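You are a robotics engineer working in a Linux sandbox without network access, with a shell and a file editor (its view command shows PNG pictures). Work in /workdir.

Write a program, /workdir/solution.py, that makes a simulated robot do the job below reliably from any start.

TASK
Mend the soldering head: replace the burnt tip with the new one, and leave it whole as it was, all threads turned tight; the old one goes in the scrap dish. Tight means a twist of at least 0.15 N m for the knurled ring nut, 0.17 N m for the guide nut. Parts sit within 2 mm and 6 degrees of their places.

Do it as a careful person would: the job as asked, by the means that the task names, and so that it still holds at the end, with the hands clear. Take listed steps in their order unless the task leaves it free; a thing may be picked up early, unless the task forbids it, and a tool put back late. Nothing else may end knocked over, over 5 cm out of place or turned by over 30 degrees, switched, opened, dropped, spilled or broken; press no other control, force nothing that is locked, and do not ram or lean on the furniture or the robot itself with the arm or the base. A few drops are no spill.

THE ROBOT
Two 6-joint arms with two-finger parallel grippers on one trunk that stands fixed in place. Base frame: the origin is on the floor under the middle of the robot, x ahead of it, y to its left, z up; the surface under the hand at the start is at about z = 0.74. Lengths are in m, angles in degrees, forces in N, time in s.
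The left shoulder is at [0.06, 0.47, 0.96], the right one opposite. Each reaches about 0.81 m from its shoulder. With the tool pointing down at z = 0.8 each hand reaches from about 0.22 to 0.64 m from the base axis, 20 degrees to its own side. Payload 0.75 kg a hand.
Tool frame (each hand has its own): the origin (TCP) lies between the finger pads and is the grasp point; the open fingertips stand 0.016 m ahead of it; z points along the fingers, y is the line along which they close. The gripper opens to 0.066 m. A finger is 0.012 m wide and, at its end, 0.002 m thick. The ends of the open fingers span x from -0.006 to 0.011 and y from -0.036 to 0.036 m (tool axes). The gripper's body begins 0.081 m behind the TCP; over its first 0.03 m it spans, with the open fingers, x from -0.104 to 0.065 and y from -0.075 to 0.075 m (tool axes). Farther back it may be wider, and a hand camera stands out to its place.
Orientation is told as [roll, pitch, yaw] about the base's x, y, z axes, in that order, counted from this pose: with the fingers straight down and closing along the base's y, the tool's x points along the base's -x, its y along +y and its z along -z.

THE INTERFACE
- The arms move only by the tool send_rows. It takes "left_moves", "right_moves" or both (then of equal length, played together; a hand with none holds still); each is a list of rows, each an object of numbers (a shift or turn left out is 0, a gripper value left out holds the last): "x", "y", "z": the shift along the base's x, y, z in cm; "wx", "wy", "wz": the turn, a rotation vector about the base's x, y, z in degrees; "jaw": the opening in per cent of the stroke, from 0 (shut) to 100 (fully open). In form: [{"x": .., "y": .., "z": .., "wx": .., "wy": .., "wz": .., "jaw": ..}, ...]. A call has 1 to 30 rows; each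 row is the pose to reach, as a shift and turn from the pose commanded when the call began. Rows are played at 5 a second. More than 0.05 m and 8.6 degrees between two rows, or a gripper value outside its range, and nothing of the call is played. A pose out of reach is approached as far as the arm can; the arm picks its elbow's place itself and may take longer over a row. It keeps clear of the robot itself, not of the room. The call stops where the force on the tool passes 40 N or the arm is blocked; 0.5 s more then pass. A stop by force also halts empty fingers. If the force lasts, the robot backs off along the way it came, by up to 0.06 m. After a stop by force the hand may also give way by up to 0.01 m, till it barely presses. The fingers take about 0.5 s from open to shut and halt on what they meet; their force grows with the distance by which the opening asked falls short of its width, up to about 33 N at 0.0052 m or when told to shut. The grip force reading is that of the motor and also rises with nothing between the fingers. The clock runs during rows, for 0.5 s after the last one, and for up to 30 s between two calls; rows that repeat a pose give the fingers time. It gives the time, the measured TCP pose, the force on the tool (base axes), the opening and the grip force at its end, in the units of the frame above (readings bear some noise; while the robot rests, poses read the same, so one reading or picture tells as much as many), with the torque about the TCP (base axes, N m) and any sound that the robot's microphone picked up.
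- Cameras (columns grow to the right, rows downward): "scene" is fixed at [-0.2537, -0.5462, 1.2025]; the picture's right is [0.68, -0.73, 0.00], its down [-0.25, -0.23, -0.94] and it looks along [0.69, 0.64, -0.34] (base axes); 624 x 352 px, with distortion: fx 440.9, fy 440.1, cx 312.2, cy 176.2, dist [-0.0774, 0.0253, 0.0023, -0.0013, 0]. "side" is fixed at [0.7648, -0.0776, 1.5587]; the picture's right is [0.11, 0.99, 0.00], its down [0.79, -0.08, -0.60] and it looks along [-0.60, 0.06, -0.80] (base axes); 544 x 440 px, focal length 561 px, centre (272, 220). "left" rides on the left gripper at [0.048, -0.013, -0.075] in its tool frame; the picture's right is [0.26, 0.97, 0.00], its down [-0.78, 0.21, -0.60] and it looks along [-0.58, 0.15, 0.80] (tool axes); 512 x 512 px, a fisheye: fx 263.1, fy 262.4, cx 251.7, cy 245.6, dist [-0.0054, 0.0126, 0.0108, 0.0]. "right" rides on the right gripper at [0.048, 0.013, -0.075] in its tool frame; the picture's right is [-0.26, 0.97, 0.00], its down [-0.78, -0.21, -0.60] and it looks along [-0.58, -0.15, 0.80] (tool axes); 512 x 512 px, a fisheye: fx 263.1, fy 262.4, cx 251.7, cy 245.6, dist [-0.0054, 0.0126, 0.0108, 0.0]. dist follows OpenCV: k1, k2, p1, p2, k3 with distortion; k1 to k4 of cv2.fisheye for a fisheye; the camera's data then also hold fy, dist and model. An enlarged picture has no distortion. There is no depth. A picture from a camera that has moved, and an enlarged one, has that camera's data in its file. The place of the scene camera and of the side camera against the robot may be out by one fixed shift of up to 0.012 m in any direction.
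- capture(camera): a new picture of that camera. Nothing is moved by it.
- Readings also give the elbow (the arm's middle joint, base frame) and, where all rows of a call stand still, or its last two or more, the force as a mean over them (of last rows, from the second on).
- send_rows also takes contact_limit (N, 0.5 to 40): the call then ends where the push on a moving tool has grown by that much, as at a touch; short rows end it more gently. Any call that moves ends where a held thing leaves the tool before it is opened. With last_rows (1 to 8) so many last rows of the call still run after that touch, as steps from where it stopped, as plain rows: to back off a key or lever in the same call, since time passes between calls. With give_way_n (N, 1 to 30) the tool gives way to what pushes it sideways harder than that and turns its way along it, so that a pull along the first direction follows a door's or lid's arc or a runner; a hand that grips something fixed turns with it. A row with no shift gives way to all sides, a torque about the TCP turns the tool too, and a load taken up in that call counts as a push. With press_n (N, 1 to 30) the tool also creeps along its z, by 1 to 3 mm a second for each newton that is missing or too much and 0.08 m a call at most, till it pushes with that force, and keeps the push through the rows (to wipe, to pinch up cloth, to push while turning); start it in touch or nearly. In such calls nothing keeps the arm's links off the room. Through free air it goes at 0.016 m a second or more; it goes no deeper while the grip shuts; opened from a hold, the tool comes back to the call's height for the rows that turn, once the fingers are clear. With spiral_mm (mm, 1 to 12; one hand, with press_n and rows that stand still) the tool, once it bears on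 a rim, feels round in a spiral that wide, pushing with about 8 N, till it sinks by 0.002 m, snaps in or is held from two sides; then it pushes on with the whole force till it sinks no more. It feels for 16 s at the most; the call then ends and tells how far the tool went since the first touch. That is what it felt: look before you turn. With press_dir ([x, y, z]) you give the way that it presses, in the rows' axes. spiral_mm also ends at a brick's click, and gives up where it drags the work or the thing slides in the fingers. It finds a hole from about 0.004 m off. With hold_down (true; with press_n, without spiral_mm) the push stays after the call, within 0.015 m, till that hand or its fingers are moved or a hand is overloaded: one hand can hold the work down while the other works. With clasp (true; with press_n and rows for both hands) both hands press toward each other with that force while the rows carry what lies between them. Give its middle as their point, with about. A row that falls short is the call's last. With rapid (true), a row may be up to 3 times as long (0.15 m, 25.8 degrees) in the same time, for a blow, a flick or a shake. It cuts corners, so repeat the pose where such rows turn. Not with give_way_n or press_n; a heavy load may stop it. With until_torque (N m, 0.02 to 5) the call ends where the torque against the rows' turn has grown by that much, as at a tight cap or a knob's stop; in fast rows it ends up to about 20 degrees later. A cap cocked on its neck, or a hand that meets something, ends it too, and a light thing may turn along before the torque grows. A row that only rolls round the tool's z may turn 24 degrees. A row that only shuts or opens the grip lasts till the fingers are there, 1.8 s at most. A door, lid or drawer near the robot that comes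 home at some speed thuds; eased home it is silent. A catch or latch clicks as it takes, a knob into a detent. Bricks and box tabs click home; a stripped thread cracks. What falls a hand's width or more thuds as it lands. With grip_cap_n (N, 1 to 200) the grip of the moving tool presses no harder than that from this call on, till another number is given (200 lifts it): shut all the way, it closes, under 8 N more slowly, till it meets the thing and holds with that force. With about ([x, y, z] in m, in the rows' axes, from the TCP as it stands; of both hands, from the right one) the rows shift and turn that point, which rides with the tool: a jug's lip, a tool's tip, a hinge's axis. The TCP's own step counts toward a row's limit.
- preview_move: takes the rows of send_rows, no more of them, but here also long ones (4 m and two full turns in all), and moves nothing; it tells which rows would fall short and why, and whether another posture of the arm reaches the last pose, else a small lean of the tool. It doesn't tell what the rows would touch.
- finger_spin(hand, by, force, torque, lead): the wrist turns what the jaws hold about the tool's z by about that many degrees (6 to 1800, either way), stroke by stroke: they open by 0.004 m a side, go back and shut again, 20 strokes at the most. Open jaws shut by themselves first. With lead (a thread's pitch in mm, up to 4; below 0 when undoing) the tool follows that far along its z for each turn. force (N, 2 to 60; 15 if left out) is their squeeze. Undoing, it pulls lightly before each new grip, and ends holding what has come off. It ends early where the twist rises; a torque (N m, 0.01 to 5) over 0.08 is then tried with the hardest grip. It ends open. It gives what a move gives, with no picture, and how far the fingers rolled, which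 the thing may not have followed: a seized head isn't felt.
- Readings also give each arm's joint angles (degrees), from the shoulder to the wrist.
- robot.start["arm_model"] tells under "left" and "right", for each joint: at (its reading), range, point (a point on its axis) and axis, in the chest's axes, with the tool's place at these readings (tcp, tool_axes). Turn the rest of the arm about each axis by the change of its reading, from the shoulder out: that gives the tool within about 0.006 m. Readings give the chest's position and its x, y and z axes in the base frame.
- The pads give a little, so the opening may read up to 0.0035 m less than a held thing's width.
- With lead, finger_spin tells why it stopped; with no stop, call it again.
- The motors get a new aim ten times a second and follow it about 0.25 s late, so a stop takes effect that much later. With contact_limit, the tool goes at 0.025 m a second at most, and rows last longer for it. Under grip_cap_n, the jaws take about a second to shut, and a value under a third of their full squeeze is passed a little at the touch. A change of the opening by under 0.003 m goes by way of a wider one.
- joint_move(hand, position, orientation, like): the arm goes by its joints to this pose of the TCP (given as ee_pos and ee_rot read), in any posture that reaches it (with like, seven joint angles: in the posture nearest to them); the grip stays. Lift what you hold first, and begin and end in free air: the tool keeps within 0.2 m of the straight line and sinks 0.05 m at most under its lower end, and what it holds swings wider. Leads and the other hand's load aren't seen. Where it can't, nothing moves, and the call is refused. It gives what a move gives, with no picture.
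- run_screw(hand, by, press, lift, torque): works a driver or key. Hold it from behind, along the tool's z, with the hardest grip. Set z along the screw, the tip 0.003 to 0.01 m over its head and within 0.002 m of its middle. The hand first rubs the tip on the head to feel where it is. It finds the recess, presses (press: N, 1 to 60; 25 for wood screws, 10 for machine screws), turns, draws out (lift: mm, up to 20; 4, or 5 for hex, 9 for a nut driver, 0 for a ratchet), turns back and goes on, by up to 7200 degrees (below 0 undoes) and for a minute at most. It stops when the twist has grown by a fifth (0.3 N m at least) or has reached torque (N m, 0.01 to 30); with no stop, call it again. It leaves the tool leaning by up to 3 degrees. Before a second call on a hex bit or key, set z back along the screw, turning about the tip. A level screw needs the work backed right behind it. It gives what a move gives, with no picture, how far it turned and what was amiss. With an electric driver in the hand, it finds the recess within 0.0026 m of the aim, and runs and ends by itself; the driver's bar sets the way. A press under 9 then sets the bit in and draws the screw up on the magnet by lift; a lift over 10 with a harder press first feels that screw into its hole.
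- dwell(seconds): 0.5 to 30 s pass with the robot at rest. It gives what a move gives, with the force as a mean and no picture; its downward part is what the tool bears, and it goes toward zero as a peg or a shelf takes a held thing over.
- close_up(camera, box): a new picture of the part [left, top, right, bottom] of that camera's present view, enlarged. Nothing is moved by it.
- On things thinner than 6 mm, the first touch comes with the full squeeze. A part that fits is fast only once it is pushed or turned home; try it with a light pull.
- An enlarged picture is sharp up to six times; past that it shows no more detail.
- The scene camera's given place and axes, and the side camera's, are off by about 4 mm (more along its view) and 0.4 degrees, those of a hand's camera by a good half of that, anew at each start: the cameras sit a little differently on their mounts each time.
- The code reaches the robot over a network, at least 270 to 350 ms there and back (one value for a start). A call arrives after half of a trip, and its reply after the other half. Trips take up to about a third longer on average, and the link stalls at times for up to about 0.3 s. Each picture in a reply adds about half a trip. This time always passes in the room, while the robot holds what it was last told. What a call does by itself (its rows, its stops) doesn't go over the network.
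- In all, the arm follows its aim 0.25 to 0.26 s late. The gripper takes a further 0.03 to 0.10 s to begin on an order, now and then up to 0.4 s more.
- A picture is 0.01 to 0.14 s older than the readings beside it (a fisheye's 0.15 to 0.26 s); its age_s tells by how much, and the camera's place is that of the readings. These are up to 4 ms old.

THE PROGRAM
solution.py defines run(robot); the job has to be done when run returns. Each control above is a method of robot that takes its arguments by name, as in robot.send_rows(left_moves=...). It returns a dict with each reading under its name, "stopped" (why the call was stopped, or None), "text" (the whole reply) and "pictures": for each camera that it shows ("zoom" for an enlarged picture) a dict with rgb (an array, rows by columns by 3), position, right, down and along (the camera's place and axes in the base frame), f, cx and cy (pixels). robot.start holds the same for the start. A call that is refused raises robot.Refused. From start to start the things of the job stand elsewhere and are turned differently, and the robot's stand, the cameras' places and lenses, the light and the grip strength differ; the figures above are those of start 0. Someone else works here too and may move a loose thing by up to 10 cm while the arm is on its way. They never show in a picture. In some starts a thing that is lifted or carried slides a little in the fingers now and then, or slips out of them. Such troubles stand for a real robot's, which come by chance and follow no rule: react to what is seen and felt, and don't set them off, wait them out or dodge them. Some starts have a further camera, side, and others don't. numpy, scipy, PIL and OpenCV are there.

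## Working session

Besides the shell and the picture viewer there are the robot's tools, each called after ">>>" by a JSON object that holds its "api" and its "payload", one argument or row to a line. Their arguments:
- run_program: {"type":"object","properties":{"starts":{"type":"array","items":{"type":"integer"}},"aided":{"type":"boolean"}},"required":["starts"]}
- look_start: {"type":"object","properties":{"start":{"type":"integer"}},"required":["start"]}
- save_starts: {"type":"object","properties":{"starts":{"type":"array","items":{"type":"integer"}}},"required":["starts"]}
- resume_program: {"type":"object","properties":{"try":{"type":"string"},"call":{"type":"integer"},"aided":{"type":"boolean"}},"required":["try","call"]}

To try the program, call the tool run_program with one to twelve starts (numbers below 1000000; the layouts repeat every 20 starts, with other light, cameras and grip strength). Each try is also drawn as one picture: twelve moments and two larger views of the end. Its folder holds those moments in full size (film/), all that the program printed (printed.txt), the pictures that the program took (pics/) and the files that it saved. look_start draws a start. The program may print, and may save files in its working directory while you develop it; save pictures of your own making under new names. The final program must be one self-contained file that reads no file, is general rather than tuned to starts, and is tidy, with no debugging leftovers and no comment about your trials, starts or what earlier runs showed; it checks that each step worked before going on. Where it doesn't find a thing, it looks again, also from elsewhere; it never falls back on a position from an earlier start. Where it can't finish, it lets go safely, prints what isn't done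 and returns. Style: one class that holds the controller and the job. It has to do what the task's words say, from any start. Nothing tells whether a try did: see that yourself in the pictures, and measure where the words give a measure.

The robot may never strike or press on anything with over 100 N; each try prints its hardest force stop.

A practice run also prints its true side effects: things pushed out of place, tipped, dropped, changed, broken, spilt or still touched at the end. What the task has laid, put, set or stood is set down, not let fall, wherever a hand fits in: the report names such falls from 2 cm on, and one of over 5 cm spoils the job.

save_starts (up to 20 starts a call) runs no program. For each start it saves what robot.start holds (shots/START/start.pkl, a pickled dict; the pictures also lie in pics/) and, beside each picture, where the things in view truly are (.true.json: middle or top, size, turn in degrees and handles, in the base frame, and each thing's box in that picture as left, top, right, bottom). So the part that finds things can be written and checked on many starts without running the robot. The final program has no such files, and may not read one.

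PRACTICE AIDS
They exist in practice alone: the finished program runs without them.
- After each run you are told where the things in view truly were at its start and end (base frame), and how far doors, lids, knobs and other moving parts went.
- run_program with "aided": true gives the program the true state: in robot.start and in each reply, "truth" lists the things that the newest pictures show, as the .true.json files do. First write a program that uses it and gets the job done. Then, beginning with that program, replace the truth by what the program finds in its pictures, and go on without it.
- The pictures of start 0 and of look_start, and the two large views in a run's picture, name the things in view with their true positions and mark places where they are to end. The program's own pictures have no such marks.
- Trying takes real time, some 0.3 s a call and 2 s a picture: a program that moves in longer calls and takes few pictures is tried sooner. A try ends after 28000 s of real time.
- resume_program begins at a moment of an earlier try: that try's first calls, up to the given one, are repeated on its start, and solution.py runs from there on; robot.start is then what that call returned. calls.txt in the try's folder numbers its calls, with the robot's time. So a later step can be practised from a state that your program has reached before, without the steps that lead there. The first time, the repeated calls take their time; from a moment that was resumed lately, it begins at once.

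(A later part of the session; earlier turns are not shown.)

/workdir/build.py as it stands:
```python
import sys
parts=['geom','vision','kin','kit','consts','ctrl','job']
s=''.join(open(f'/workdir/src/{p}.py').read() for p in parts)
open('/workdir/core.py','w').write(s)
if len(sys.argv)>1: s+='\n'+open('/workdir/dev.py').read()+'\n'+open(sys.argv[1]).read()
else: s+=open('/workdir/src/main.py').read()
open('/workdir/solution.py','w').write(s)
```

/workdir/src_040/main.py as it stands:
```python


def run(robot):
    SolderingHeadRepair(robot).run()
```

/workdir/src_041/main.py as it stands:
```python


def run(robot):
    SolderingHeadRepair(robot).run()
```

>>> {"api": "run_program", "payload": {
  "starts": [2012,2013,2014,2015,2016,2017,2018,2019,2020,2021,2022,2031],
  "aided": true
}}

```text
start 2012: the program ran to its end; ended at 982 s after 501 calls; force stops 0; side effects: none; picture: runs/047_start2012/film.png
truly, at the start (base frame, m): new tip middle [0.45, -0.09, 0.778], turned -90.0 degrees; tip sleeve middle [0.4, 0.09, 0.852], turned -90.0 degrees; wire guide middle [0.4, 0.048, 0.878], turned -90.0 degrees; knurled ring nut middle [0.4, 0.09, 0.833], turned -90.0 degrees; guide nut middle [0.4, 0.02, 0.865], turned -90.0 degrees; burnt tip middle [0.4, 0.09, 0.862], turned -90.0 degrees; scrap dish top [0.355, -0.095, 0.752], turned -90.0 degrees; service stand middle [0.4, 0.09, 0.809], turned -90.0 degrees; brown kit board middle [0.4, 0.07, 0.751], turned -90.0 degrees; scrap dish middle [0.355, -0.095, 0.758], turned -90.0 degrees; soldering head leaflet middle [0.705, 0.022, 0.873], turned -99.0 degrees
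truly, at the end (base frame, m): new tip middle [0.396, 0.09, 0.862], turned -76.0 degrees; tip sleeve middle [0.396, 0.09, 0.852], turned -84.0 degrees; wire guide middle [0.397, 0.047, 0.878], turned -89.0 degrees; knurled ring nut middle [0.397, 0.09, 0.833], turned 92.0 degrees; guide nut middle [0.398, 0.02, 0.865], turned -53.0 degrees; burnt tip middle [0.353, -0.094, 0.757], turned 51.0 degrees; scrap dish top [0.355, -0.095, 0.752], turned -90.0 degrees; service stand middle [0.397, 0.09, 0.809], turned -89.0 degrees; scrap dish middle [0.355, -0.095, 0.758], turned -90.0 degrees
The ring nut is drawn tight with 0.45 N m.
The guide nut is drawn tight with 0.42 N m.
The head is whole again with its new tip.

start 2013: the program ran to its end; ended at 976 s after 504 calls; force stops 0; side effects: none; picture: runs/047_start2013/film.png
truly, at the start (base frame, m): new tip middle [0.45, -0.09, 0.778], turned -90.0 degrees; tip sleeve middle [0.4, 0.09, 0.852], turned -90.0 degrees; wire guide middle [0.4, 0.048, 0.878], turned -90.0 degrees; knurled ring nut middle [0.4, 0.09, 0.833], turned -90.0 degrees; guide nut middle [0.4, 0.02, 0.865], turned -90.0 degrees; burnt tip middle [0.4, 0.09, 0.862], turned -90.0 degrees; scrap dish top [0.365, -0.113, 0.752], turned -164.0 degrees; scrap dish middle [0.365, -0.113, 0.758], turned -164.0 degrees; service stand middle [0.4, 0.09, 0.809], turned -90.0 degrees; brown kit board middle [0.4, 0.07, 0.751], turned -90.0 degrees; soldering head leaflet middle [0.689, 0.072, 0.873], turned -89.0 degrees
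truly, at the end (base frame, m): new tip middle [0.386, 0.089, 0.862], turned -79.0 degrees; tip sleeve middle [0.386, 0.088, 0.852], turned -88.0 degrees; wire guide middle [0.383, 0.046, 0.878], turned -94.0 degrees; knurled ring nut middle [0.386, 0.088, 0.833], turned 90.0 degrees; guide nut middle [0.381, 0.019, 0.865], turned 42.0 degrees; burnt tip middle [0.374, -0.112, 0.757], turned -84.0 degrees; scrap dish top [0.365, -0.113, 0.752], turned -164.0 degrees; scrap dish middle [0.365, -0.113, 0.758], turned -164.0 degrees; service stand middle [0.386, 0.088, 0.809], turned -95.0 degrees
take off the wire guide: the wire guide is not where it was
scrap the burnt tip: the burnt tip is not seen where it was set down
The ring nut is drawn tight with 0.43 N m.
The guide nut is drawn tight with 0.38 N m.
The head is whole again with its new tip.

start 2014: the program ran to its end; ended at 943 s after 467 calls; force stops 0; side effects: none; picture: runs/047_start2014/film.png
truly, at the start (base frame, m): new tip middle [0.45, 0.01, 0.778], turned -90.0 degrees; tip sleeve middle [0.4, 0.19, 0.852], turned -90.0 degrees; wire guide middle [0.4, 0.148, 0.878], turned -90.0 degrees; knurled ring nut middle [0.4, 0.19, 0.833], turned -90.0 degrees; guide nut middle [0.4, 0.12, 0.865], turned -90.0 degrees; burnt tip middle [0.4, 0.19, 0.862], turned -90.0 degrees; scrap dish top [0.355, 0.005, 0.752], turned -90.0 degrees; scrap dish middle [0.355, 0.005, 0.758], turned -90.0 degrees; service stand middle [0.4, 0.19, 0.809], turned -90.0 degrees; brown kit board middle [0.4, 0.17, 0.751], turned -90.0 degrees; soldering head leaflet middle [0.654, 0.209, 0.873], turned -97.0 degrees
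truly, at the end (base frame, m): new tip middle [0.392, 0.187, 0.862], turned -78.0 degrees; tip sleeve middle [0.392, 0.187, 0.852], turned -98.0 degrees; wire guide middle [0.389, 0.145, 0.878], turned -94.0 degrees; knurled ring nut middle [0.392, 0.187, 0.833], turned 117.0 degrees; guide nut middle [0.387, 0.117, 0.865], turned 28.0 degrees; burnt tip middle [0.349, 0.009, 0.757], turned -137.0 degrees; scrap dish top [0.355, 0.005, 0.752], turned -90.0 degrees; service stand middle [0.392, 0.187, 0.809], turned -94.0 degrees; soldering head leaflet middle [0.654, 0.209, 0.873], turned -97.0 degrees; brown kit board middle [0.4, 0.17, 0.751], turned -90.0 degrees
take off the sleeve and the ring nut: the burnt tip came along in the sleeve
The ring nut is drawn tight with 0.41 N m.
The guide nut is drawn tight with 0.46 N m.
The head is whole again with its new tip.

start 2015: the program ran to its end; ended at 1036 s after 519 calls; force stops 0; side effects: none; picture: runs/047_start2015/film.png
truly, at the start (base frame, m): new tip middle [0.45, 0.01, 0.778], turned -90.0 degrees; tip sleeve middle [0.4, 0.19, 0.852], turned -90.0 degrees; wire guide middle [0.4, 0.148, 0.878], turned -90.0 degrees; knurled ring nut middle [0.4, 0.19, 0.833], turned -90.0 degrees; guide nut middle [0.4, 0.12, 0.865], turned -90.0 degrees; burnt tip middle [0.4, 0.19, 0.862], turned -90.0 degrees; scrap dish top [0.367, 0.006, 0.752], turned 28.0 degrees; scrap dish middle [0.367, 0.006, 0.758], turned 28.0 degrees; service stand middle [0.4, 0.19, 0.809], turned -90.0 degrees; brown kit board middle [0.4, 0.17, 0.751], turned -90.0 degrees; soldering head leaflet middle [0.689, 0.165, 0.873], turned -94.0 degrees
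truly, at the end (base frame, m): new tip middle [0.396, 0.188, 0.862], turned -104.0 degrees; tip sleeve middle [0.395, 0.188, 0.852], turned -116.0 degrees; wire guide middle [0.394, 0.146, 0.878], turned -92.0 degrees; knurled ring nut middle [0.396, 0.188, 0.833], turned 96.0 degrees; guide nut middle [0.393, 0.118, 0.865], turned 33.0 degrees; burnt tip middle [0.359, 0.005, 0.757], turned -109.0 degrees; scrap dish top [0.367, 0.006, 0.752], turned 28.0 degrees; service stand middle [0.396, 0.188, 0.809], turned -93.0 degrees; brown kit board middle [0.4, 0.17, 0.751], turned -90.0 degrees; soldering head leaflet middle [0.689, 0.165, 0.873], turned -94.0 degrees
take off the sleeve and the ring nut: the sleeve left the fingers
take off the sleeve and the ring nut: the burnt tip came along in the sleeve
The ring nut is drawn tight with 0.49 N m.
fit the wire guide: the wire guide is not seen in the fingers
fit the wire guide: the wire guide has turned in the fingers
The guide nut is drawn tight with 0.41 N m.
The head is whole again with its new tip.

start 2016: the program ran to its end; ended at 1017 s after 496 calls; force stops 0; side effects: none; picture: runs/047_start2016/film.png
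truly, at the start (base frame, m): new tip middle [0.4, -0.09, 0.778], turned -90.0 degrees; tip sleeve middle [0.35, 0.09, 0.852], turned -90.0 degrees; wire guide middle [0.35, 0.048, 0.878], turned -90.0 degrees; knurled ring nut middle [0.35, 0.09, 0.833], turned -90.0 degrees; guide nut middle [0.35, 0.02, 0.865], turned -90.0 degrees; burnt tip middle [0.35, 0.09, 0.862], turned -90.0 degrees; scrap dish top [0.305, -0.095, 0.752], turned -90.0 degrees; scrap dish middle [0.305, -0.095, 0.758], turned -90.0 degrees; service stand middle [0.35, 0.09, 0.809], turned -90.0 degrees; brown kit board middle [0.35, 0.07, 0.751], turned -90.0 degrees; soldering head leaflet middle [0.604, -0.021, 0.873], turned -98.0 degrees
truly, at the end (base frame, m): new tip middle [0.345, 0.086, 0.862], turned -73.0 degrees; tip sleeve middle [0.345, 0.086, 0.852], turned -109.0 degrees; wire guide middle [0.346, 0.043, 0.878], turned -89.0 degrees; knurled ring nut middle [0.345, 0.086, 0.833], turned 93.0 degrees; guide nut middle [0.346, 0.016, 0.865], turned 36.0 degrees; burnt tip middle [0.302, -0.092, 0.757], turned -156.0 degrees; scrap dish top [0.305, -0.095, 0.752], turned -90.0 degrees; service stand middle [0.345, 0.086, 0.809], turned -89.0 degrees; scrap dish middle [0.305, -0.095, 0.758], turned -90.0 degrees
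take off the sleeve and the ring nut: the burnt tip came along in the sleeve
The ring nut is drawn tight with 0.48 N m.
The guide nut is drawn tight with 0.39 N m.
The head is whole again with its new tip.

start 2017: the program ran to its end; ended at 952 s after 460 calls; force stops 0; side effects: none; picture: runs/047_start2017/film.png
truly, at the start (base frame, m): new tip middle [0.45, -0.09, 0.778], turned -90.0 degrees; tip sleeve middle [0.4, 0.09, 0.852], turned -90.0 degrees; wire guide middle [0.4, 0.048, 0.878], turned -90.0 degrees; knurled ring nut middle [0.4, 0.09, 0.833], turned -90.0 degrees; guide nut middle [0.4, 0.02, 0.865], turned -90.0 degrees; burnt tip middle [0.4, 0.09, 0.862], turned -90.0 degrees; scrap dish top [0.402, -0.17, 0.752], turned 36.0 degrees; service stand middle [0.4, 0.09, 0.809], turned -90.0 degrees; brown kit board middle [0.4, 0.07, 0.751], turned -90.0 degrees; scrap dish middle [0.402, -0.17, 0.758], turned 36.0 degrees; soldering head leaflet middle [0.67, 0.073, 0.873], turned -86.0 degrees
truly, at the end (base frame, m): new tip middle [0.391, 0.089, 0.862], turned -93.0 degrees; tip sleeve middle [0.391, 0.089, 0.852], turned -88.0 degrees; wire guide middle [0.389, 0.047, 0.878], turned -93.0 degrees; knurled ring nut middle [0.391, 0.089, 0.833], turned 98.0 degrees; guide nut middle [0.387, 0.019, 0.865], turned 62.0 degrees; burnt tip middle [0.411, -0.169, 0.757], turned -89.0 degrees; scrap dish top [0.402, -0.17, 0.752], turned 36.0 degrees; scrap dish middle [0.402, -0.17, 0.758], turned 36.0 degrees; service stand middle [0.391, 0.089, 0.809], turned -93.0 degrees
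scrap the burnt tip: the burnt tip is not seen where it was set down
The ring nut is drawn tight with 0.46 N m.
The guide nut is drawn tight with 0.43 N m.
The head is whole again with its new tip.

start 2018: the program ran to its end; ended at 942 s after 463 calls; force stops 0; side effects: none; picture: runs/047_start2018/film.png
truly, at the start (base frame, m): new tip middle [0.4, -0.04, 0.778], turned -90.0 degrees; tip sleeve middle [0.35, 0.14, 0.852], turned -90.0 degrees; wire guide middle [0.35, 0.098, 0.878], turned -90.0 degrees; knurled ring nut middle [0.35, 0.14, 0.833], turned -90.0 degrees; guide nut middle [0.35, 0.07, 0.865], turned -90.0 degrees; burnt tip middle [0.35, 0.14, 0.862], turned -90.0 degrees; scrap dish top [0.368, -0.134, 0.752], turned 68.0 degrees; scrap dish middle [0.368, -0.134, 0.758], turned 68.0 degrees; service stand middle [0.35, 0.14, 0.809], turned -90.0 degrees; brown kit board middle [0.35, 0.12, 0.751], turned -90.0 degrees; soldering head leaflet middle [0.646, 0.043, 0.873], turned -107.0 degrees
truly, at the end (base frame, m): new tip middle [0.347, 0.138, 0.862], turned -76.0 degrees; tip sleeve middle [0.346, 0.138, 0.852], turned -87.0 degrees; wire guide middle [0.345, 0.095, 0.878], turned -91.0 degrees; knurled ring nut middle [0.347, 0.138, 0.833], turned 96.0 degrees; guide nut middle [0.345, 0.068, 0.865], turned 51.0 degrees; burnt tip middle [0.352, -0.137, 0.757], turned 11.0 degrees; scrap dish top [0.368, -0.134, 0.752], turned 68.0 degrees; service stand middle [0.347, 0.138, 0.809], turned -92.0 degrees; scrap dish middle [0.368, -0.134, 0.758], turned 68.0 degrees; brown kit board middle [0.35, 0.12, 0.751], turned -90.0 degrees
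scrap the burnt tip: the burnt tip is not seen where it was set down
The ring nut is drawn tight with 0.36 N m.
The guide nut is drawn tight with 0.35 N m.
The head is whole again with its new tip.

start 2019: the program ran to its end; ended at 935 s after 469 calls; force stops 0; side effects: none; picture: runs/047_start2019/film.png
truly, at the start (base frame, m): new tip middle [0.45, 0.01, 0.778], turned -90.0 degrees; tip sleeve middle [0.4, 0.19, 0.852], turned -90.0 degrees; wire guide middle [0.4, 0.148, 0.878], turned -90.0 degrees; knurled ring nut middle [0.4, 0.19, 0.833], turned -90.0 degrees; guide nut middle [0.4, 0.12, 0.865], turned -90.0 degrees; burnt tip middle [0.4, 0.19, 0.862], turned -90.0 degrees; scrap dish top [0.355, 0.005, 0.752], turned -90.0 degrees; scrap dish middle [0.355, 0.005, 0.758], turned -90.0 degrees; service stand middle [0.4, 0.19, 0.809], turned -90.0 degrees; brown kit board middle [0.4, 0.17, 0.751], turned -90.0 degrees
truly, at the end (base frame, m): new tip middle [0.392, 0.186, 0.862], turned -93.0 degrees; tip sleeve middle [0.392, 0.186, 0.852], turned -93.0 degrees; wire guide middle [0.39, 0.143, 0.878], turned -93.0 degrees; knurled ring nut middle [0.392, 0.186, 0.833], turned 121.0 degrees; guide nut middle [0.389, 0.116, 0.865], turned -3.0 degrees; burnt tip middle [0.353, 0.007, 0.757], turned -142.0 degrees; scrap dish top [0.355, 0.005, 0.752], turned -90.0 degrees; service stand middle [0.392, 0.186, 0.809], turned -93.0 degrees; brown kit board middle [0.4, 0.17, 0.751], turned -90.0 degrees
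take off the wire guide: the wire guide is not where it was
The ring nut is drawn tight with 0.45 N m.
The guide nut is drawn tight with 0.42 N m.
The head is whole again with its new tip.

start 2020: the program ran to its end; ended at 960 s after 473 calls; force stops 0; side effects: none; picture: runs/047_start2020/film.png
truly, at the start (base frame, m): new tip middle [0.4, -0.14, 0.778], turned -90.0 degrees; tip sleeve middle [0.35, 0.04, 0.852], turned -90.0 degrees; wire guide middle [0.35, -0.002, 0.878], turned -90.0 degrees; knurled ring nut middle [0.35, 0.04, 0.833], turned -90.0 degrees; guide nut middle [0.35, -0.03, 0.865], turned -90.0 degrees; burnt tip middle [0.35, 0.04, 0.862], turned -90.0 degrees; scrap dish top [0.375, -0.234, 0.752], turned 52.0 degrees; service stand middle [0.35, 0.04, 0.809], turned -90.0 degrees; brown kit board middle [0.35, 0.02, 0.751], turned -90.0 degrees; soldering head leaflet middle [0.589, 0.003, 0.873], turned -92.0 degrees; scrap dish middle [0.375, -0.234, 0.758], turned 52.0 degrees
truly, at the end (base frame, m): new tip middle [0.357, 0.034, 0.862], turned -75.0 degrees; tip sleeve middle [0.357, 0.034, 0.852], turned -84.0 degrees; wire guide middle [0.358, -0.008, 0.878], turned -87.0 degrees; knurled ring nut middle [0.356, 0.034, 0.833], turned 96.0 degrees; guide nut middle [0.358, -0.036, 0.865], turned 3.0 degrees; burnt tip middle [0.38, -0.229, 0.757], turned -16.0 degrees; scrap dish top [0.375, -0.234, 0.752], turned 52.0 degrees; scrap dish middle [0.375, -0.234, 0.758], turned 52.0 degrees
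The ring nut is drawn tight with 0.36 N m.
The guide nut is drawn tight with 0.41 N m.
The head is whole again with its new tip.

start 2021: the program ran to its end; ended at 1103 s after 555 calls; force stops 0; side effects: none; picture: runs/047_start2021/film.png
truly, at the start (base frame, m): new tip middle [0.45, -0.14, 0.778], turned -90.0 degrees; tip sleeve middle [0.4, 0.04, 0.852], turned -90.0 degrees; wire guide middle [0.4, -0.002, 0.878], turned -90.0 degrees; knurled ring nut middle [0.4, 0.04, 0.833], turned -90.0 degrees; guide nut middle [0.4, -0.03, 0.865], turned -90.0 degrees; burnt tip middle [0.4, 0.04, 0.862], turned -90.0 degrees; scrap dish top [0.435, -0.218, 0.752], turned 25.0 degrees; service stand middle [0.4, 0.04, 0.809], turned -90.0 degrees; brown kit board middle [0.4, 0.02, 0.751], turned -90.0 degrees; scrap dish middle [0.435, -0.218, 0.758], turned 25.0 degrees; soldering head leaflet middle [0.687, -0.016, 0.873], turned -81.0 degrees
truly, at the end (base frame, m): new tip middle [0.403, 0.038, 0.862], turned -75.0 degrees; tip sleeve middle [0.403, 0.038, 0.852], turned -115.0 degrees; wire guide middle [0.403, -0.004, 0.878], turned -89.0 degrees; knurled ring nut middle [0.402, 0.038, 0.833], turned 65.0 degrees; guide nut middle [0.403, -0.032, 0.865], turned 2.0 degrees; burnt tip middle [0.434, -0.222, 0.757], turned 122.0 degrees; scrap dish top [0.435, -0.218, 0.752], turned 25.0 degrees; scrap dish middle [0.435, -0.218, 0.758], turned 25.0 degrees
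take off the sleeve and the ring nut: the burnt tip came along in the sleeve
The ring nut is drawn tight with 0.51 N m.
fit the guide nut: the guide nut is not where it was
The guide nut is drawn tight with 0.42 N m.
The head is whole again with its new tip.

start 2022: the program ran to its end; ended at 886 s after 436 calls; force stops 0; side effects: none; picture: runs/047_start2022/film.png
truly, at the start (base frame, m): new tip middle [0.4, -0.09, 0.778], turned -90.0 degrees; tip sleeve middle [0.35, 0.09, 0.852], turned -90.0 degrees; wire guide middle [0.35, 0.048, 0.878], turned -90.0 degrees; knurled ring nut middle [0.35, 0.09, 0.833], turned -90.0 degrees; guide nut middle [0.35, 0.02, 0.865], turned -90.0 degrees; burnt tip middle [0.35, 0.09, 0.862], turned -90.0 degrees; scrap dish top [0.33, -0.123, 0.752], turned 87.0 degrees; scrap dish middle [0.33, -0.123, 0.758], turned 87.0 degrees; service stand middle [0.35, 0.09, 0.809], turned -90.0 degrees; brown kit board middle [0.35, 0.07, 0.751], turned -90.0 degrees; soldering head leaflet middle [0.613, -0.011, 0.873], turned -93.0 degrees
truly, at the end (base frame, m): new tip middle [0.346, 0.092, 0.862], turned -73.0 degrees; tip sleeve middle [0.346, 0.092, 0.852], turned -93.0 degrees; wire guide middle [0.346, 0.049, 0.878], turned -89.0 degrees; knurled ring nut middle [0.346, 0.092, 0.833], turned 117.0 degrees; guide nut middle [0.347, 0.022, 0.865], turned 23.0 degrees; burnt tip middle [0.328, -0.125, 0.757], turned 49.0 degrees; scrap dish top [0.33, -0.123, 0.752], turned 87.0 degrees; scrap dish middle [0.33, -0.123, 0.758], turned 87.0 degrees; service stand middle [0.346, 0.092, 0.809], turned -89.0 degrees
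The ring nut is drawn tight with 0.51 N m.
The guide nut is drawn tight with 0.41 N m.
The head is whole again with its new tip.

start 2031: the program ran to its end; ended at 1009 s after 510 calls; force stops 0; side effects: none; picture: runs/047_start2031/film.png
truly, at the start (base frame, m): new tip middle [0.5, -0.09, 0.778], turned -90.0 degrees; tip sleeve middle [0.45, 0.09, 0.852], turned -90.0 degrees; wire guide middle [0.45, 0.048, 0.878], turned -90.0 degrees; knurled ring nut middle [0.45, 0.09, 0.833], turned -90.0 degrees; guide nut middle [0.45, 0.02, 0.865], turned -90.0 degrees; burnt tip middle [0.45, 0.09, 0.862], turned -90.0 degrees; scrap dish top [0.405, -0.095, 0.752], turned -90.0 degrees; service stand middle [0.45, 0.09, 0.809], turned -90.0 degrees; scrap dish middle [0.405, -0.095, 0.758], turned -90.0 degrees; brown kit board middle [0.45, 0.07, 0.751], turned -90.0 degrees; soldering head leaflet middle [0.704, 0.074, 0.873], turned -83.0 degrees
truly, at the end (base frame, m): new tip middle [0.445, 0.086, 0.862], turned -77.0 degrees; tip sleeve middle [0.445, 0.086, 0.852], turned -88.0 degrees; wire guide middle [0.442, 0.044, 0.878], turned -90.0 degrees; knurled ring nut middle [0.445, 0.086, 0.833], turned 125.0 degrees; guide nut middle [0.441, 0.016, 0.865], turned 74.0 degrees; burnt tip middle [0.407, -0.09, 0.757], turned 46.0 degrees; scrap dish top [0.405, -0.095, 0.752], turned -90.0 degrees; service stand middle [0.445, 0.086, 0.809], turned -93.0 degrees; scrap dish middle [0.405, -0.095, 0.758], turned -90.0 degrees
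scrap the burnt tip: the burnt tip is not seen where it was set down
The ring nut is drawn tight with 0.51 N m.
The guide nut is drawn tight with 0.42 N m.
The head is whole again with its new tip.
```

```bash
cd /workdir && cp -r src src_047 && python build.py && python -m py_compile solution.py && wc solution.py && awk 'length>120' solution.py | wc -l && grep -n "^class \|^def \|^import\|^from" solution.py | head -100
```

```text
 1718 10779 89734 solution.py
0
8:import itertools
9:import math
10:from types import SimpleNamespace as Record
12:import cv2
13:import numpy as np
14:from scipy.linalg import block_diag
15:from scipy.spatial.transform import Rotation
23:def unit(v):
27:def pose(place=(0, 0, 0), turn=(0, 0, 0)):
36:def inverse(m):
40:def apply(m, points):
44:def turn_of(m):
48:def about(point, turn, shift=(0, 0, 0)):
55:def difference(a, b):
60:def offset(a, b, pivot):
66:def adjoint(m):
72:def stepped(place, steps, pivot):
80:def spun(place, angles=range(0, 360, 15)):
85:def raised(place, lift):
89:def between(a, b, share):
94:def eased(count):
100:def swing(a, b):
106:def lean_of(m):
111:def tilt_of(m):
116:def bearing(v):
120:def heading_of(m):
124:def wrap(angle):
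130:def box(x, y, z, bevel=0.0, top=None, creases=True):
151:def lathe(profile, rims=(), at=(0, 0, 0), axis=EZ):
157:def rod(a, b, radius):
162:def box_lines(solid, eye):
172:def lathe_lines(solid, eye):
193:def lines_of(solids, eye):
204:def hidden(points, eye, solids, inset=0.12):
233:def clearance(points, solids):
247:def lattice(xs, ys, zs=(0,)):
253:def view_of(picture):
266:def project(view, points):
281:def in_picture(view, pixels, margin=3):
289:def in_sight(view, points, others):
298:def outline(view, place, solids, others=(), spacing=4.0):
320:def thinned(edge, most=120):
325:def find_edges(view, edge, reach, count=4):
340:def match(misses, strengths, blur):
347:def fit_pose(view, start, expected, doubt, body, others):
372:def edge_maps(view, blur):
387:def overlook(view, things):
394:def edge_scores(view, blur, places, edge):
408:def track(view, expected, doubt, body, others):
429:def search(view, back, places, tile, step, spread, body, others):
449:def looks_red(view, pixels):
455:def red_patch(view, back, around, reach=320, step=2):
473:def chain_of(model, chest):
482:def forward(chain, joints, slopes=False):
495:def row_steps(chain, start, end):
506:def solve(chain, goal, joints):
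533:def block_with_hole(at, radius):
583:def resting(spot, floor, heading, rest):
588:def fingers(gap, back=-25.0):
597:def finger_points(gap):
602:def pointing(heading, lean=0.0):
638:class Trouble(Exception):
646:class SolderingHeadRepair:
1717:def run(robot):
```

```bash
cd /workdir && grep -n "open(\|pickle\|truth\|imwrite\|\.save\|debug\|trial\|start 0" solution.py; cp solution.py final_047.py; ls
```

```text
__pycache__
build.py
bundle.py
bundle2.pkl
bundle2.py
chaos.py
chaos2.py
core.py
dev.py
dev_old.py
devlib.py
exp1.py
exp10.py
exp11.py
exp12.py
exp13.py
exp14.py
exp15.py
exp16.py
exp17.py
exp18.py
exp19.py
exp2.py
exp20.py
exp21.py
exp3.py
exp4.py
exp5.py
exp6.py
exp7.py
exp8.py
exp9.py
final_041.py
final_047.py
fingG.pkl
full.py
gauge_t.py
kitmodel.py
lg.sh
log.txt
mock.py
mockf.py
mont.py
p.py
par004.pkl
patch.py
pics
poses004.pkl
pp.py
runs
shots
solution.py
src
src_031
src_033
src_034
src_036
src_039
src_040
src_041
src_047
src_old
start0
t1.py
t10.py
t11.py
t12.py
t13.py
t14.py
t15.py
t16.py
t17.py
t18.py
t19.py
t2.py
t20.py
t21.py
t22.py
t23.py
t24.py
t25.py
t26.py
t27.py
t28.py
t29.py
t3.py
t30.py
t31.py
t32.py
t33.py
t34.py
t35.py
t36.py
t37.py
t4.py
t5.py
t6.py
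t7.py
t8.py
t9.py
tri.py
true006.pkl
tw.py
v
```

>>> {"api": "run_program", "payload": {
  "starts": [3000,3001,3002,3003,3004,3005,3006,3007,3008,3009,3010,3011]
}}

```text
start 3000: the program ran to its end; ended at 1112 s after 538 calls; force stops 0; side effects: none; picture: runs/048_start3000/film.png
truly, at the start (base frame, m): new tip middle [0.4, -0.14, 0.778], turned -90.0 degrees; tip sleeve middle [0.35, 0.04, 0.852], turned -90.0 degrees; wire guide middle [0.35, -0.002, 0.878], turned -90.0 degrees; knurled ring nut middle [0.35, 0.04, 0.833], turned -90.0 degrees; guide nut middle [0.35, -0.03, 0.865], turned -90.0 degrees; burnt tip middle [0.35, 0.04, 0.862], turned -90.0 degrees; scrap dish top [0.375, -0.234, 0.752], turned 52.0 degrees; scrap dish middle [0.375, -0.234, 0.758], turned 52.0 degrees; service stand middle [0.35, 0.04, 0.809], turned -90.0 degrees; brown kit board middle [0.35, 0.02, 0.751], turned -90.0 degrees; soldering head leaflet middle [0.589, 0.003, 0.873], turned -92.0 degrees
truly, at the end (base frame, m): new tip middle [0.352, 0.037, 0.862], turned -61.0 degrees; tip sleeve middle [0.352, 0.037, 0.852], turned -98.0 degrees; wire guide middle [0.351, -0.005, 0.878], turned -91.0 degrees; knurled ring nut middle [0.351, 0.037, 0.833], turned 119.0 degrees; guide nut middle [0.351, -0.033, 0.865], turned -71.0 degrees; burnt tip middle [0.38, -0.229, 0.757], turned -22.0 degrees; scrap dish top [0.375, -0.234, 0.752], turned 52.0 degrees; scrap dish middle [0.375, -0.234, 0.758], turned 52.0 degrees
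take off the sleeve and the ring nut: the burnt tip came along in the sleeve
scrap the burnt tip: the burnt tip is not seen where it was set down
fit the new tip: the new tip does not go on
The ring nut is drawn tight with 0.47 N m.
The guide nut is drawn tight with 0.41 N m.
The head is whole again with its new tip.

start 3001: the program ran to its end; ended at 1009 s after 502 calls; force stops 0; side effects: none; picture: runs/048_start3001/film.png
truly, at the start (base frame, m): new tip middle [0.45, -0.14, 0.778], turned -90.0 degrees; tip sleeve middle [0.4, 0.04, 0.852], turned -90.0 degrees; wire guide middle [0.4, -0.002, 0.878], turned -90.0 degrees; knurled ring nut middle [0.4, 0.04, 0.833], turned -90.0 degrees; guide nut middle [0.4, -0.03, 0.865], turned -90.0 degrees; burnt tip middle [0.4, 0.04, 0.862], turned -90.0 degrees; scrap dish top [0.435, -0.218, 0.752], turned 25.0 degrees; service stand middle [0.4, 0.04, 0.809], turned -90.0 degrees; brown kit board middle [0.4, 0.02, 0.751], turned -90.0 degrees; scrap dish middle [0.435, -0.218, 0.758], turned 25.0 degrees; soldering head leaflet middle [0.687, -0.016, 0.873], turned -81.0 degrees
truly, at the end (base frame, m): new tip middle [0.406, 0.033, 0.862], turned -74.0 degrees; tip sleeve middle [0.406, 0.033, 0.852], turned -73.0 degrees; wire guide middle [0.407, -0.009, 0.878], turned -88.0 degrees; knurled ring nut middle [0.406, 0.033, 0.833], turned 71.0 degrees; guide nut middle [0.407, -0.037, 0.865], turned -14.0 degrees; burnt tip middle [0.436, -0.213, 0.757], turned 73.0 degrees; scrap dish top [0.435, -0.218, 0.752], turned 25.0 degrees; scrap dish middle [0.435, -0.218, 0.758], turned 25.0 degrees
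scrap the burnt tip: the burnt tip is not seen where it was set down
The ring nut is drawn tight with 0.38 N m.
The guide nut is drawn tight with 0.40 N m.
The head is whole again with its new tip.

start 3002: the program ran to its end; ended at 1044 s after 521 calls; force stops 0; side effects: none; picture: runs/048_start3002/film.png
truly, at the start (base frame, m): new tip middle [0.4, -0.09, 0.778], turned -90.0 degrees; tip sleeve middle [0.35, 0.09, 0.852], turned -90.0 degrees; wire guide middle [0.35, 0.048, 0.878], turned -90.0 degrees; knurled ring nut middle [0.35, 0.09, 0.833], turned -90.0 degrees; guide nut middle [0.35, 0.02, 0.865], turned -90.0 degrees; burnt tip middle [0.35, 0.09, 0.862], turned -90.0 degrees; scrap dish top [0.33, -0.123, 0.752], turned 87.0 degrees; scrap dish middle [0.33, -0.123, 0.758], turned 87.0 degrees; service stand middle [0.35, 0.09, 0.809], turned -90.0 degrees; brown kit board middle [0.35, 0.07, 0.751], turned -90.0 degrees; soldering head leaflet middle [0.613, -0.011, 0.873], turned -93.0 degrees
truly, at the end (base frame, m): new tip middle [0.336, 0.083, 0.862], turned -69.0 degrees; tip sleeve middle [0.336, 0.083, 0.852], turned -108.0 degrees; wire guide middle [0.329, 0.042, 0.878], turned -99.0 degrees; knurled ring nut middle [0.335, 0.083, 0.833], turned 11.0 degrees; guide nut middle [0.324, 0.014, 0.865], turned 69.0 degrees; burnt tip middle [0.332, -0.132, 0.757], turned -4.0 degrees; scrap dish top [0.33, -0.123, 0.752], turned 87.0 degrees; scrap dish middle [0.33, -0.123, 0.758], turned 87.0 degrees; service stand middle [0.335, 0.083, 0.809], turned -99.0 degrees
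take off the sleeve and the ring nut: the burnt tip came along in the sleeve
scrap the burnt tip: the burnt tip is not where it was
The ring nut is drawn tight with 0.38 N m.
fit the guide nut: the guide nut is not where it was
The guide nut is drawn tight with 0.44 N m.
The head is whole again with its new tip.

start 3003: the program ran to its end; ended at 913 s after 444 calls; force stops 0; side effects: none; picture: runs/048_start3003/film.png
truly, at the start (base frame, m): new tip middle [0.4, 0.06, 0.778], turned -90.0 degrees; tip sleeve middle [0.35, 0.24, 0.852], turned -90.0 degrees; wire guide middle [0.35, 0.198, 0.878], turned -90.0 degrees; knurled ring nut middle [0.35, 0.24, 0.833], turned -90.0 degrees; guide nut middle [0.35, 0.17, 0.865], turned -90.0 degrees; burnt tip middle [0.35, 0.24, 0.862], turned -90.0 degrees; scrap dish top [0.409, -0.04, 0.752], turned 127.0 degrees; service stand middle [0.35, 0.24, 0.809], turned -90.0 degrees; brown kit board middle [0.35, 0.22, 0.751], turned -90.0 degrees; scrap dish middle [0.409, -0.041, 0.758], turned 127.0 degrees; soldering head leaflet middle [0.636, 0.157, 0.873], turned -99.0 degrees
truly, at the end (base frame, m): new tip middle [0.349, 0.235, 0.862], turned -87.0 degrees; tip sleeve middle [0.349, 0.235, 0.852], turned -98.0 degrees; wire guide middle [0.351, 0.193, 0.878], turned -86.0 degrees; knurled ring nut middle [0.349, 0.236, 0.833], turned 112.0 degrees; guide nut middle [0.352, 0.166, 0.865], turned 37.0 degrees; burnt tip middle [0.405, -0.04, 0.757], turned -143.0 degrees; scrap dish top [0.409, -0.043, 0.752], turned 127.0 degrees; service stand middle [0.349, 0.236, 0.809], turned -87.0 degrees; brown kit board middle [0.35, 0.22, 0.751], turned -90.0 degrees; soldering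 head leaflet middle [0.636, 0.157, 0.873], turned -99.0 degrees
The ring nut is drawn tight with 0.44 N m.
The guide nut is drawn tight with 0.48 N m.
The head is whole again with its new tip.

start 3004: the program ran to its end; ended at 945 s after 457 calls; force stops 0; side effects: none; picture: runs/048_start3004/film.png
truly, at the start (base frame, m): new tip middle [0.45, -0.09, 0.778], turned -90.0 degrees; tip sleeve middle [0.4, 0.09, 0.852], turned -90.0 degrees; wire guide middle [0.4, 0.048, 0.878], turned -90.0 degrees; knurled ring nut middle [0.4, 0.09, 0.833], turned -90.0 degrees; guide nut middle [0.4, 0.02, 0.865], turned -90.0 degrees; burnt tip middle [0.4, 0.09, 0.862], turned -90.0 degrees; scrap dish top [0.456, -0.182, 0.752], turned 94.0 degrees; service stand middle [0.4, 0.09, 0.809], turned -90.0 degrees; brown kit board middle [0.4, 0.07, 0.751], turned -90.0 degrees; scrap dish middle [0.456, -0.182, 0.758], turned 94.0 degrees
truly, at the end (base frame, m): new tip middle [0.397, 0.087, 0.862], turned -72.0 degrees; tip sleeve middle [0.397, 0.087, 0.852], turned -82.0 degrees; wire guide middle [0.398, 0.044, 0.878], turned -88.0 degrees; knurled ring nut middle [0.397, 0.087, 0.833], turned 93.0 degrees; guide nut middle [0.399, 0.017, 0.865], turned 38.0 degrees; burnt tip middle [0.459, -0.177, 0.757], turned 6.0 degrees; scrap dish top [0.456, -0.182, 0.752], turned 94.0 degrees; scrap dish middle [0.456, -0.182, 0.758], turned 94.0 degrees; service stand middle [0.397, 0.087, 0.809], turned -89.0 degrees
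The ring nut is drawn tight with 0.40 N m.
The guide nut is drawn tight with 0.40 N m.
The head is whole again with its new tip.

start 3005: the program ran to its end; ended at 942 s after 485 calls; force stops 0; side effects: none; picture: runs/048_start3005/film.png
truly, at the start (base frame, m): new tip middle [0.45, -0.09, 0.778], turned -90.0 degrees; tip sleeve middle [0.4, 0.09, 0.852], turned -90.0 degrees; wire guide middle [0.4, 0.048, 0.878], turned -90.0 degrees; knurled ring nut middle [0.4, 0.09, 0.833], turned -90.0 degrees; guide nut middle [0.4, 0.02, 0.865], turned -90.0 degrees; burnt tip middle [0.4, 0.09, 0.862], turned -90.0 degrees; scrap dish top [0.371, -0.079, 0.752], turned 75.0 degrees; scrap dish middle [0.371, -0.079, 0.758], turned 75.0 degrees; service stand middle [0.4, 0.09, 0.809], turned -90.0 degrees; brown kit board middle [0.4, 0.07, 0.751], turned -90.0 degrees; soldering head leaflet middle [0.667, 0.134, 0.873], turned -92.0 degrees
truly, at the end (base frame, m): new tip middle [0.395, 0.087, 0.862], turned -76.0 degrees; tip sleeve middle [0.395, 0.087, 0.852], turned -88.0 degrees; wire guide middle [0.394, 0.044, 0.878], turned -91.0 degrees; knurled ring nut middle [0.395, 0.087, 0.833], turned 105.0 degrees; guide nut middle [0.393, 0.017, 0.865], turned 24.0 degrees; burnt tip middle [0.377, -0.081, 0.757], turned -142.0 degrees; scrap dish top [0.371, -0.079, 0.752], turned 75.0 degrees; soldering head leaflet middle [0.667, 0.134, 0.873], turned -92.0 degrees; service stand middle [0.395, 0.087, 0.809], turned -91.0 degrees; scrap dish middle [0.371, -0.079, 0.758], turned 75.0 degrees
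The ring nut is drawn tight with 0.57 N m.
The guide nut is drawn tight with 0.36 N m.
The head is whole again with its new tip.

start 3006: the program ran to its end; ended at 952 s after 471 calls; force stops 0; side effects: none; picture: runs/048_start3006/film.png
truly, at the start (base frame, m): new tip middle [0.45, 0.01, 0.778], turned -90.0 degrees; tip sleeve middle [0.4, 0.19, 0.852], turned -90.0 degrees; wire guide middle [0.4, 0.148, 0.878], turned -90.0 degrees; knurled ring nut middle [0.4, 0.19, 0.833], turned -90.0 degrees; guide nut middle [0.4, 0.12, 0.865], turned -90.0 degrees; burnt tip middle [0.4, 0.19, 0.862], turned -90.0 degrees; scrap dish top [0.355, 0.005, 0.752], turned -90.0 degrees; scrap dish middle [0.355, 0.005, 0.758], turned -90.0 degrees; service stand middle [0.4, 0.19, 0.809], turned -90.0 degrees; brown kit board middle [0.4, 0.17, 0.751], turned -90.0 degrees
truly, at the end (base frame, m): new tip middle [0.393, 0.186, 0.862], turned -92.0 degrees; tip sleeve middle [0.392, 0.186, 0.852], turned -91.0 degrees; wire guide middle [0.391, 0.144, 0.878], turned -92.0 degrees; knurled ring nut middle [0.393, 0.187, 0.833], turned 126.0 degrees; guide nut middle [0.39, 0.117, 0.865], turned 17.0 degrees; burnt tip middle [0.35, 0.007, 0.757], turned -141.0 degrees; scrap dish top [0.355, 0.005, 0.752], turned -90.0 degrees; service stand middle [0.393, 0.187, 0.809], turned -93.0 degrees; brown kit board middle [0.4, 0.17, 0.751], turned -90.0 degrees
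The ring nut is drawn tight with 0.52 N m.
The guide nut is drawn tight with 0.41 N m.
The head is whole again with its new tip.

start 3007: the program ran to its end; ended at 879 s after 438 calls; force stops 0; side effects: none; picture: runs/048_start3007/film.png
truly, at the start (base frame, m): new tip middle [0.45, 0.01, 0.778], turned -90.0 degrees; tip sleeve middle [0.4, 0.19, 0.852], turned -90.0 degrees; wire guide middle [0.4, 0.148, 0.878], turned -90.0 degrees; knurled ring nut middle [0.4, 0.19, 0.833], turned -90.0 degrees; guide nut middle [0.4, 0.12, 0.865], turned -90.0 degrees; burnt tip middle [0.4, 0.19, 0.862], turned -90.0 degrees; scrap dish top [0.434, -0.064, 0.752], turned 10.0 degrees; scrap dish middle [0.434, -0.064, 0.758], turned 10.0 degrees; service stand middle [0.4, 0.19, 0.809], turned -90.0 degrees; brown kit board middle [0.4, 0.17, 0.751], turned -90.0 degrees; soldering head leaflet middle [0.679, 0.164, 0.873], turned -103.0 degrees
truly, at the end (base frame, m): new tip middle [0.398, 0.189, 0.862], turned -90.0 degrees; tip sleeve middle [0.398, 0.188, 0.852], turned -88.0 degrees; wire guide middle [0.398, 0.146, 0.878], turned -90.0 degrees; knurled ring nut middle [0.398, 0.189, 0.833], turned 127.0 degrees; guide nut middle [0.398, 0.119, 0.865], turned 33.0 degrees; burnt tip middle [0.429, -0.06, 0.757], turned -128.0 degrees; scrap dish top [0.434, -0.064, 0.752], turned 10.0 degrees; service stand middle [0.398, 0.189, 0.809], turned -90.0 degrees; brown kit board middle [0.4, 0.17, 0.751], turned -90.0 degrees; soldering head leaflet middle [0.679, 0.164, 0.873], turned -103.0 degrees
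The ring nut is drawn tight with 0.44 N m.
The guide nut is drawn tight with 0.40 N m.
The head is whole again with its new tip.

start 3008: the program ran to its end; ended at 885 s after 418 calls; force stops 0; side effects: none; picture: runs/048_start3008/film.png
truly, at the start (base frame, m): new tip middle [0.4, -0.04, 0.778], turned -90.0 degrees; tip sleeve middle [0.35, 0.14, 0.852], turned -90.0 degrees; wire guide middle [0.35, 0.098, 0.878], turned -90.0 degrees; knurled ring nut middle [0.35, 0.14, 0.833], turned -90.0 degrees; guide nut middle [0.35, 0.07, 0.865], turned -90.0 degrees; burnt tip middle [0.35, 0.14, 0.862], turned -90.0 degrees; scrap dish top [0.4, -0.138, 0.752], turned 88.0 degrees; service stand middle [0.35, 0.14, 0.809], turned -90.0 degrees; scrap dish middle [0.4, -0.138, 0.758], turned 88.0 degrees; brown kit board middle [0.35, 0.12, 0.751], turned -90.0 degrees; soldering head leaflet middle [0.6, 0.072, 0.873], turned -86.0 degrees
truly, at the end (base frame, m): new tip middle [0.341, 0.139, 0.862], turned -80.0 degrees; tip sleeve middle [0.341, 0.139, 0.852], turned -91.0 degrees; wire guide middle [0.338, 0.096, 0.878], turned -94.0 degrees; knurled ring nut middle [0.341, 0.139, 0.833], turned 89.0 degrees; guide nut middle [0.336, 0.069, 0.865], turned 60.0 degrees; burnt tip middle [0.399, -0.133, 0.757], turned -142.0 degrees; scrap dish top [0.4, -0.138, 0.752], turned 88.0 degrees; service stand middle [0.341, 0.139, 0.809], turned -94.0 degrees; scrap dish middle [0.4, -0.138, 0.758], turned 88.0 degrees; brown kit board middle [0.35, 0.12, 0.751], turned -90.0 degrees; soldering head leaflet middle [0.6, 0.072, 0.873], turned -86.0 degrees
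The ring nut is drawn tight with 0.43 N m.
The guide nut is drawn tight with 0.43 N m.
The head is whole again with its new tip.

start 3009: the program ran to its end; ended at 987 s after 496 calls; force stops 0; side effects: none; picture: runs/048_start3009/film.png
truly, at the start (base frame, m): new tip middle [0.45, -0.09, 0.778], turned -90.0 degrees; tip sleeve middle [0.4, 0.09, 0.852], turned -90.0 degrees; wire guide middle [0.4, 0.048, 0.878], turned -90.0 degrees; knurled ring nut middle [0.4, 0.09, 0.833], turned -90.0 degrees; guide nut middle [0.4, 0.02, 0.865], turned -90.0 degrees; burnt tip middle [0.4, 0.09, 0.862], turned -90.0 degrees; scrap dish top [0.365, -0.137, 0.752], turned 38.0 degrees; scrap dish middle [0.365, -0.137, 0.758], turned 38.0 degrees; service stand middle [0.4, 0.09, 0.809], turned -90.0 degrees; brown kit board middle [0.4, 0.07, 0.751], turned -90.0 degrees; soldering head leaflet middle [0.625, 0.127, 0.873], turned -91.0 degrees
truly, at the end (base frame, m): new tip middle [0.394, 0.089, 0.862], turned -78.0 degrees; tip sleeve middle [0.395, 0.09, 0.852], turned -85.0 degrees; wire guide middle [0.394, 0.047, 0.878], turned -90.0 degrees; knurled ring nut middle [0.395, 0.089, 0.833], turned 91.0 degrees; guide nut middle [0.394, 0.019, 0.865], turned -9.0 degrees; burnt tip middle [0.375, -0.134, 0.757], turned -57.0 degrees; scrap dish top [0.365, -0.137, 0.752], turned 38.0 degrees; scrap dish middle [0.365, -0.137, 0.758], turned 38.0 degrees; soldering head leaflet middle [0.625, 0.127, 0.873], turned -91.0 degrees; service stand middle [0.395, 0.089, 0.809], turned -91.0 degrees; brown kit board middle [0.4, 0.07, 0.751], turned -90.0 degrees
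scrap the burnt tip: the burnt tip is not seen where it was set down
The ring nut is drawn tight with 0.48 N m.
The guide nut is drawn tight with 0.45 N m.
The head is whole again with its new tip.

start 3010: the program ran to its end; ended at 980 s after 472 calls; force stops 0; side effects: none; picture: runs/048_start3010/film.png
truly, at the start (base frame, m): new tip middle [0.4, -0.09, 0.778], turned -90.0 degrees; tip sleeve middle [0.35, 0.09, 0.852], turned -90.0 degrees; wire guide middle [0.35, 0.048, 0.878], turned -90.0 degrees; knurled ring nut middle [0.35, 0.09, 0.833], turned -90.0 degrees; guide nut middle [0.35, 0.02, 0.865], turned -90.0 degrees; burnt tip middle [0.35, 0.09, 0.862], turned -90.0 degrees; scrap dish top [0.332, -0.062, 0.752], turned -96.0 degrees; scrap dish middle [0.332, -0.062, 0.758], turned -96.0 degrees; service stand middle [0.35, 0.09, 0.809], turned -90.0 degrees; brown kit board middle [0.35, 0.07, 0.751], turned -90.0 degrees; soldering head leaflet middle [0.604, 0.17, 0.873], turned -89.0 degrees
truly, at the end (base frame, m): new tip middle [0.347, 0.088, 0.862], turned -73.0 degrees; tip sleeve middle [0.347, 0.088, 0.852], turned -92.0 degrees; wire guide middle [0.348, 0.045, 0.878], turned -86.0 degrees; knurled ring nut middle [0.348, 0.088, 0.833], turned 58.0 degrees; guide nut middle [0.35, 0.018, 0.865], turned 48.0 degrees; burnt tip middle [0.337, -0.066, 0.757], turned -136.0 degrees; scrap dish top [0.332, -0.062, 0.752], turned -96.0 degrees; soldering head leaflet middle [0.604, 0.17, 0.873], turned -89.0 degrees; service stand middle [0.348, 0.088, 0.809], turned -88.0 degrees
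The ring nut is drawn tight with 0.44 N m.
The guide nut is drawn tight with 0.42 N m.
The head is whole again with its new tip.

start 3011: the program ran to its end; ended at 987 s after 480 calls; force stops 0; side effects: none; picture: runs/048_start3011/film.png
truly, at the start (base frame, m): new tip middle [0.5, -0.09, 0.778], turned -90.0 degrees; tip sleeve middle [0.45, 0.09, 0.852], turned -90.0 degrees; wire guide middle [0.45, 0.048, 0.878], turned -90.0 degrees; knurled ring nut middle [0.45, 0.09, 0.833], turned -90.0 degrees; guide nut middle [0.45, 0.02, 0.865], turned -90.0 degrees; burnt tip middle [0.45, 0.09, 0.862], turned -90.0 degrees; scrap dish top [0.405, -0.095, 0.752], turned -90.0 degrees; service stand middle [0.45, 0.09, 0.809], turned -90.0 degrees; brown kit board middle [0.45, 0.07, 0.751], turned -90.0 degrees; scrap dish middle [0.405, -0.095, 0.758], turned -90.0 degrees; soldering head leaflet middle [0.704, 0.074, 0.873], turned -83.0 degrees
truly, at the end (base frame, m): new tip middle [0.439, 0.082, 0.862], turned -81.0 degrees; tip sleeve middle [0.439, 0.082, 0.852], turned -90.0 degrees; wire guide middle [0.435, 0.04, 0.878], turned -94.0 degrees; knurled ring nut middle [0.439, 0.082, 0.833], turned 124.0 degrees; guide nut middle [0.433, 0.012, 0.865], turned -58.0 degrees; burnt tip middle [0.408, -0.093, 0.757], turned -128.0 degrees; scrap dish top [0.405, -0.095, 0.752], turned -90.0 degrees; scrap dish middle [0.405, -0.095, 0.758], turned -90.0 degrees; service stand middle [0.439, 0.082, 0.809], turned -95.0 degrees
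scrap the burnt tip: the burnt tip is not seen where it was set down
The ring nut is drawn tight with 0.35 N m.
fit the wire guide: the wire guide has turned in the fingers
fit the wire guide: the wire guide left the fingers
The guide nut is drawn tight with 0.41 N m.
The head is whole again with its new tip.
```

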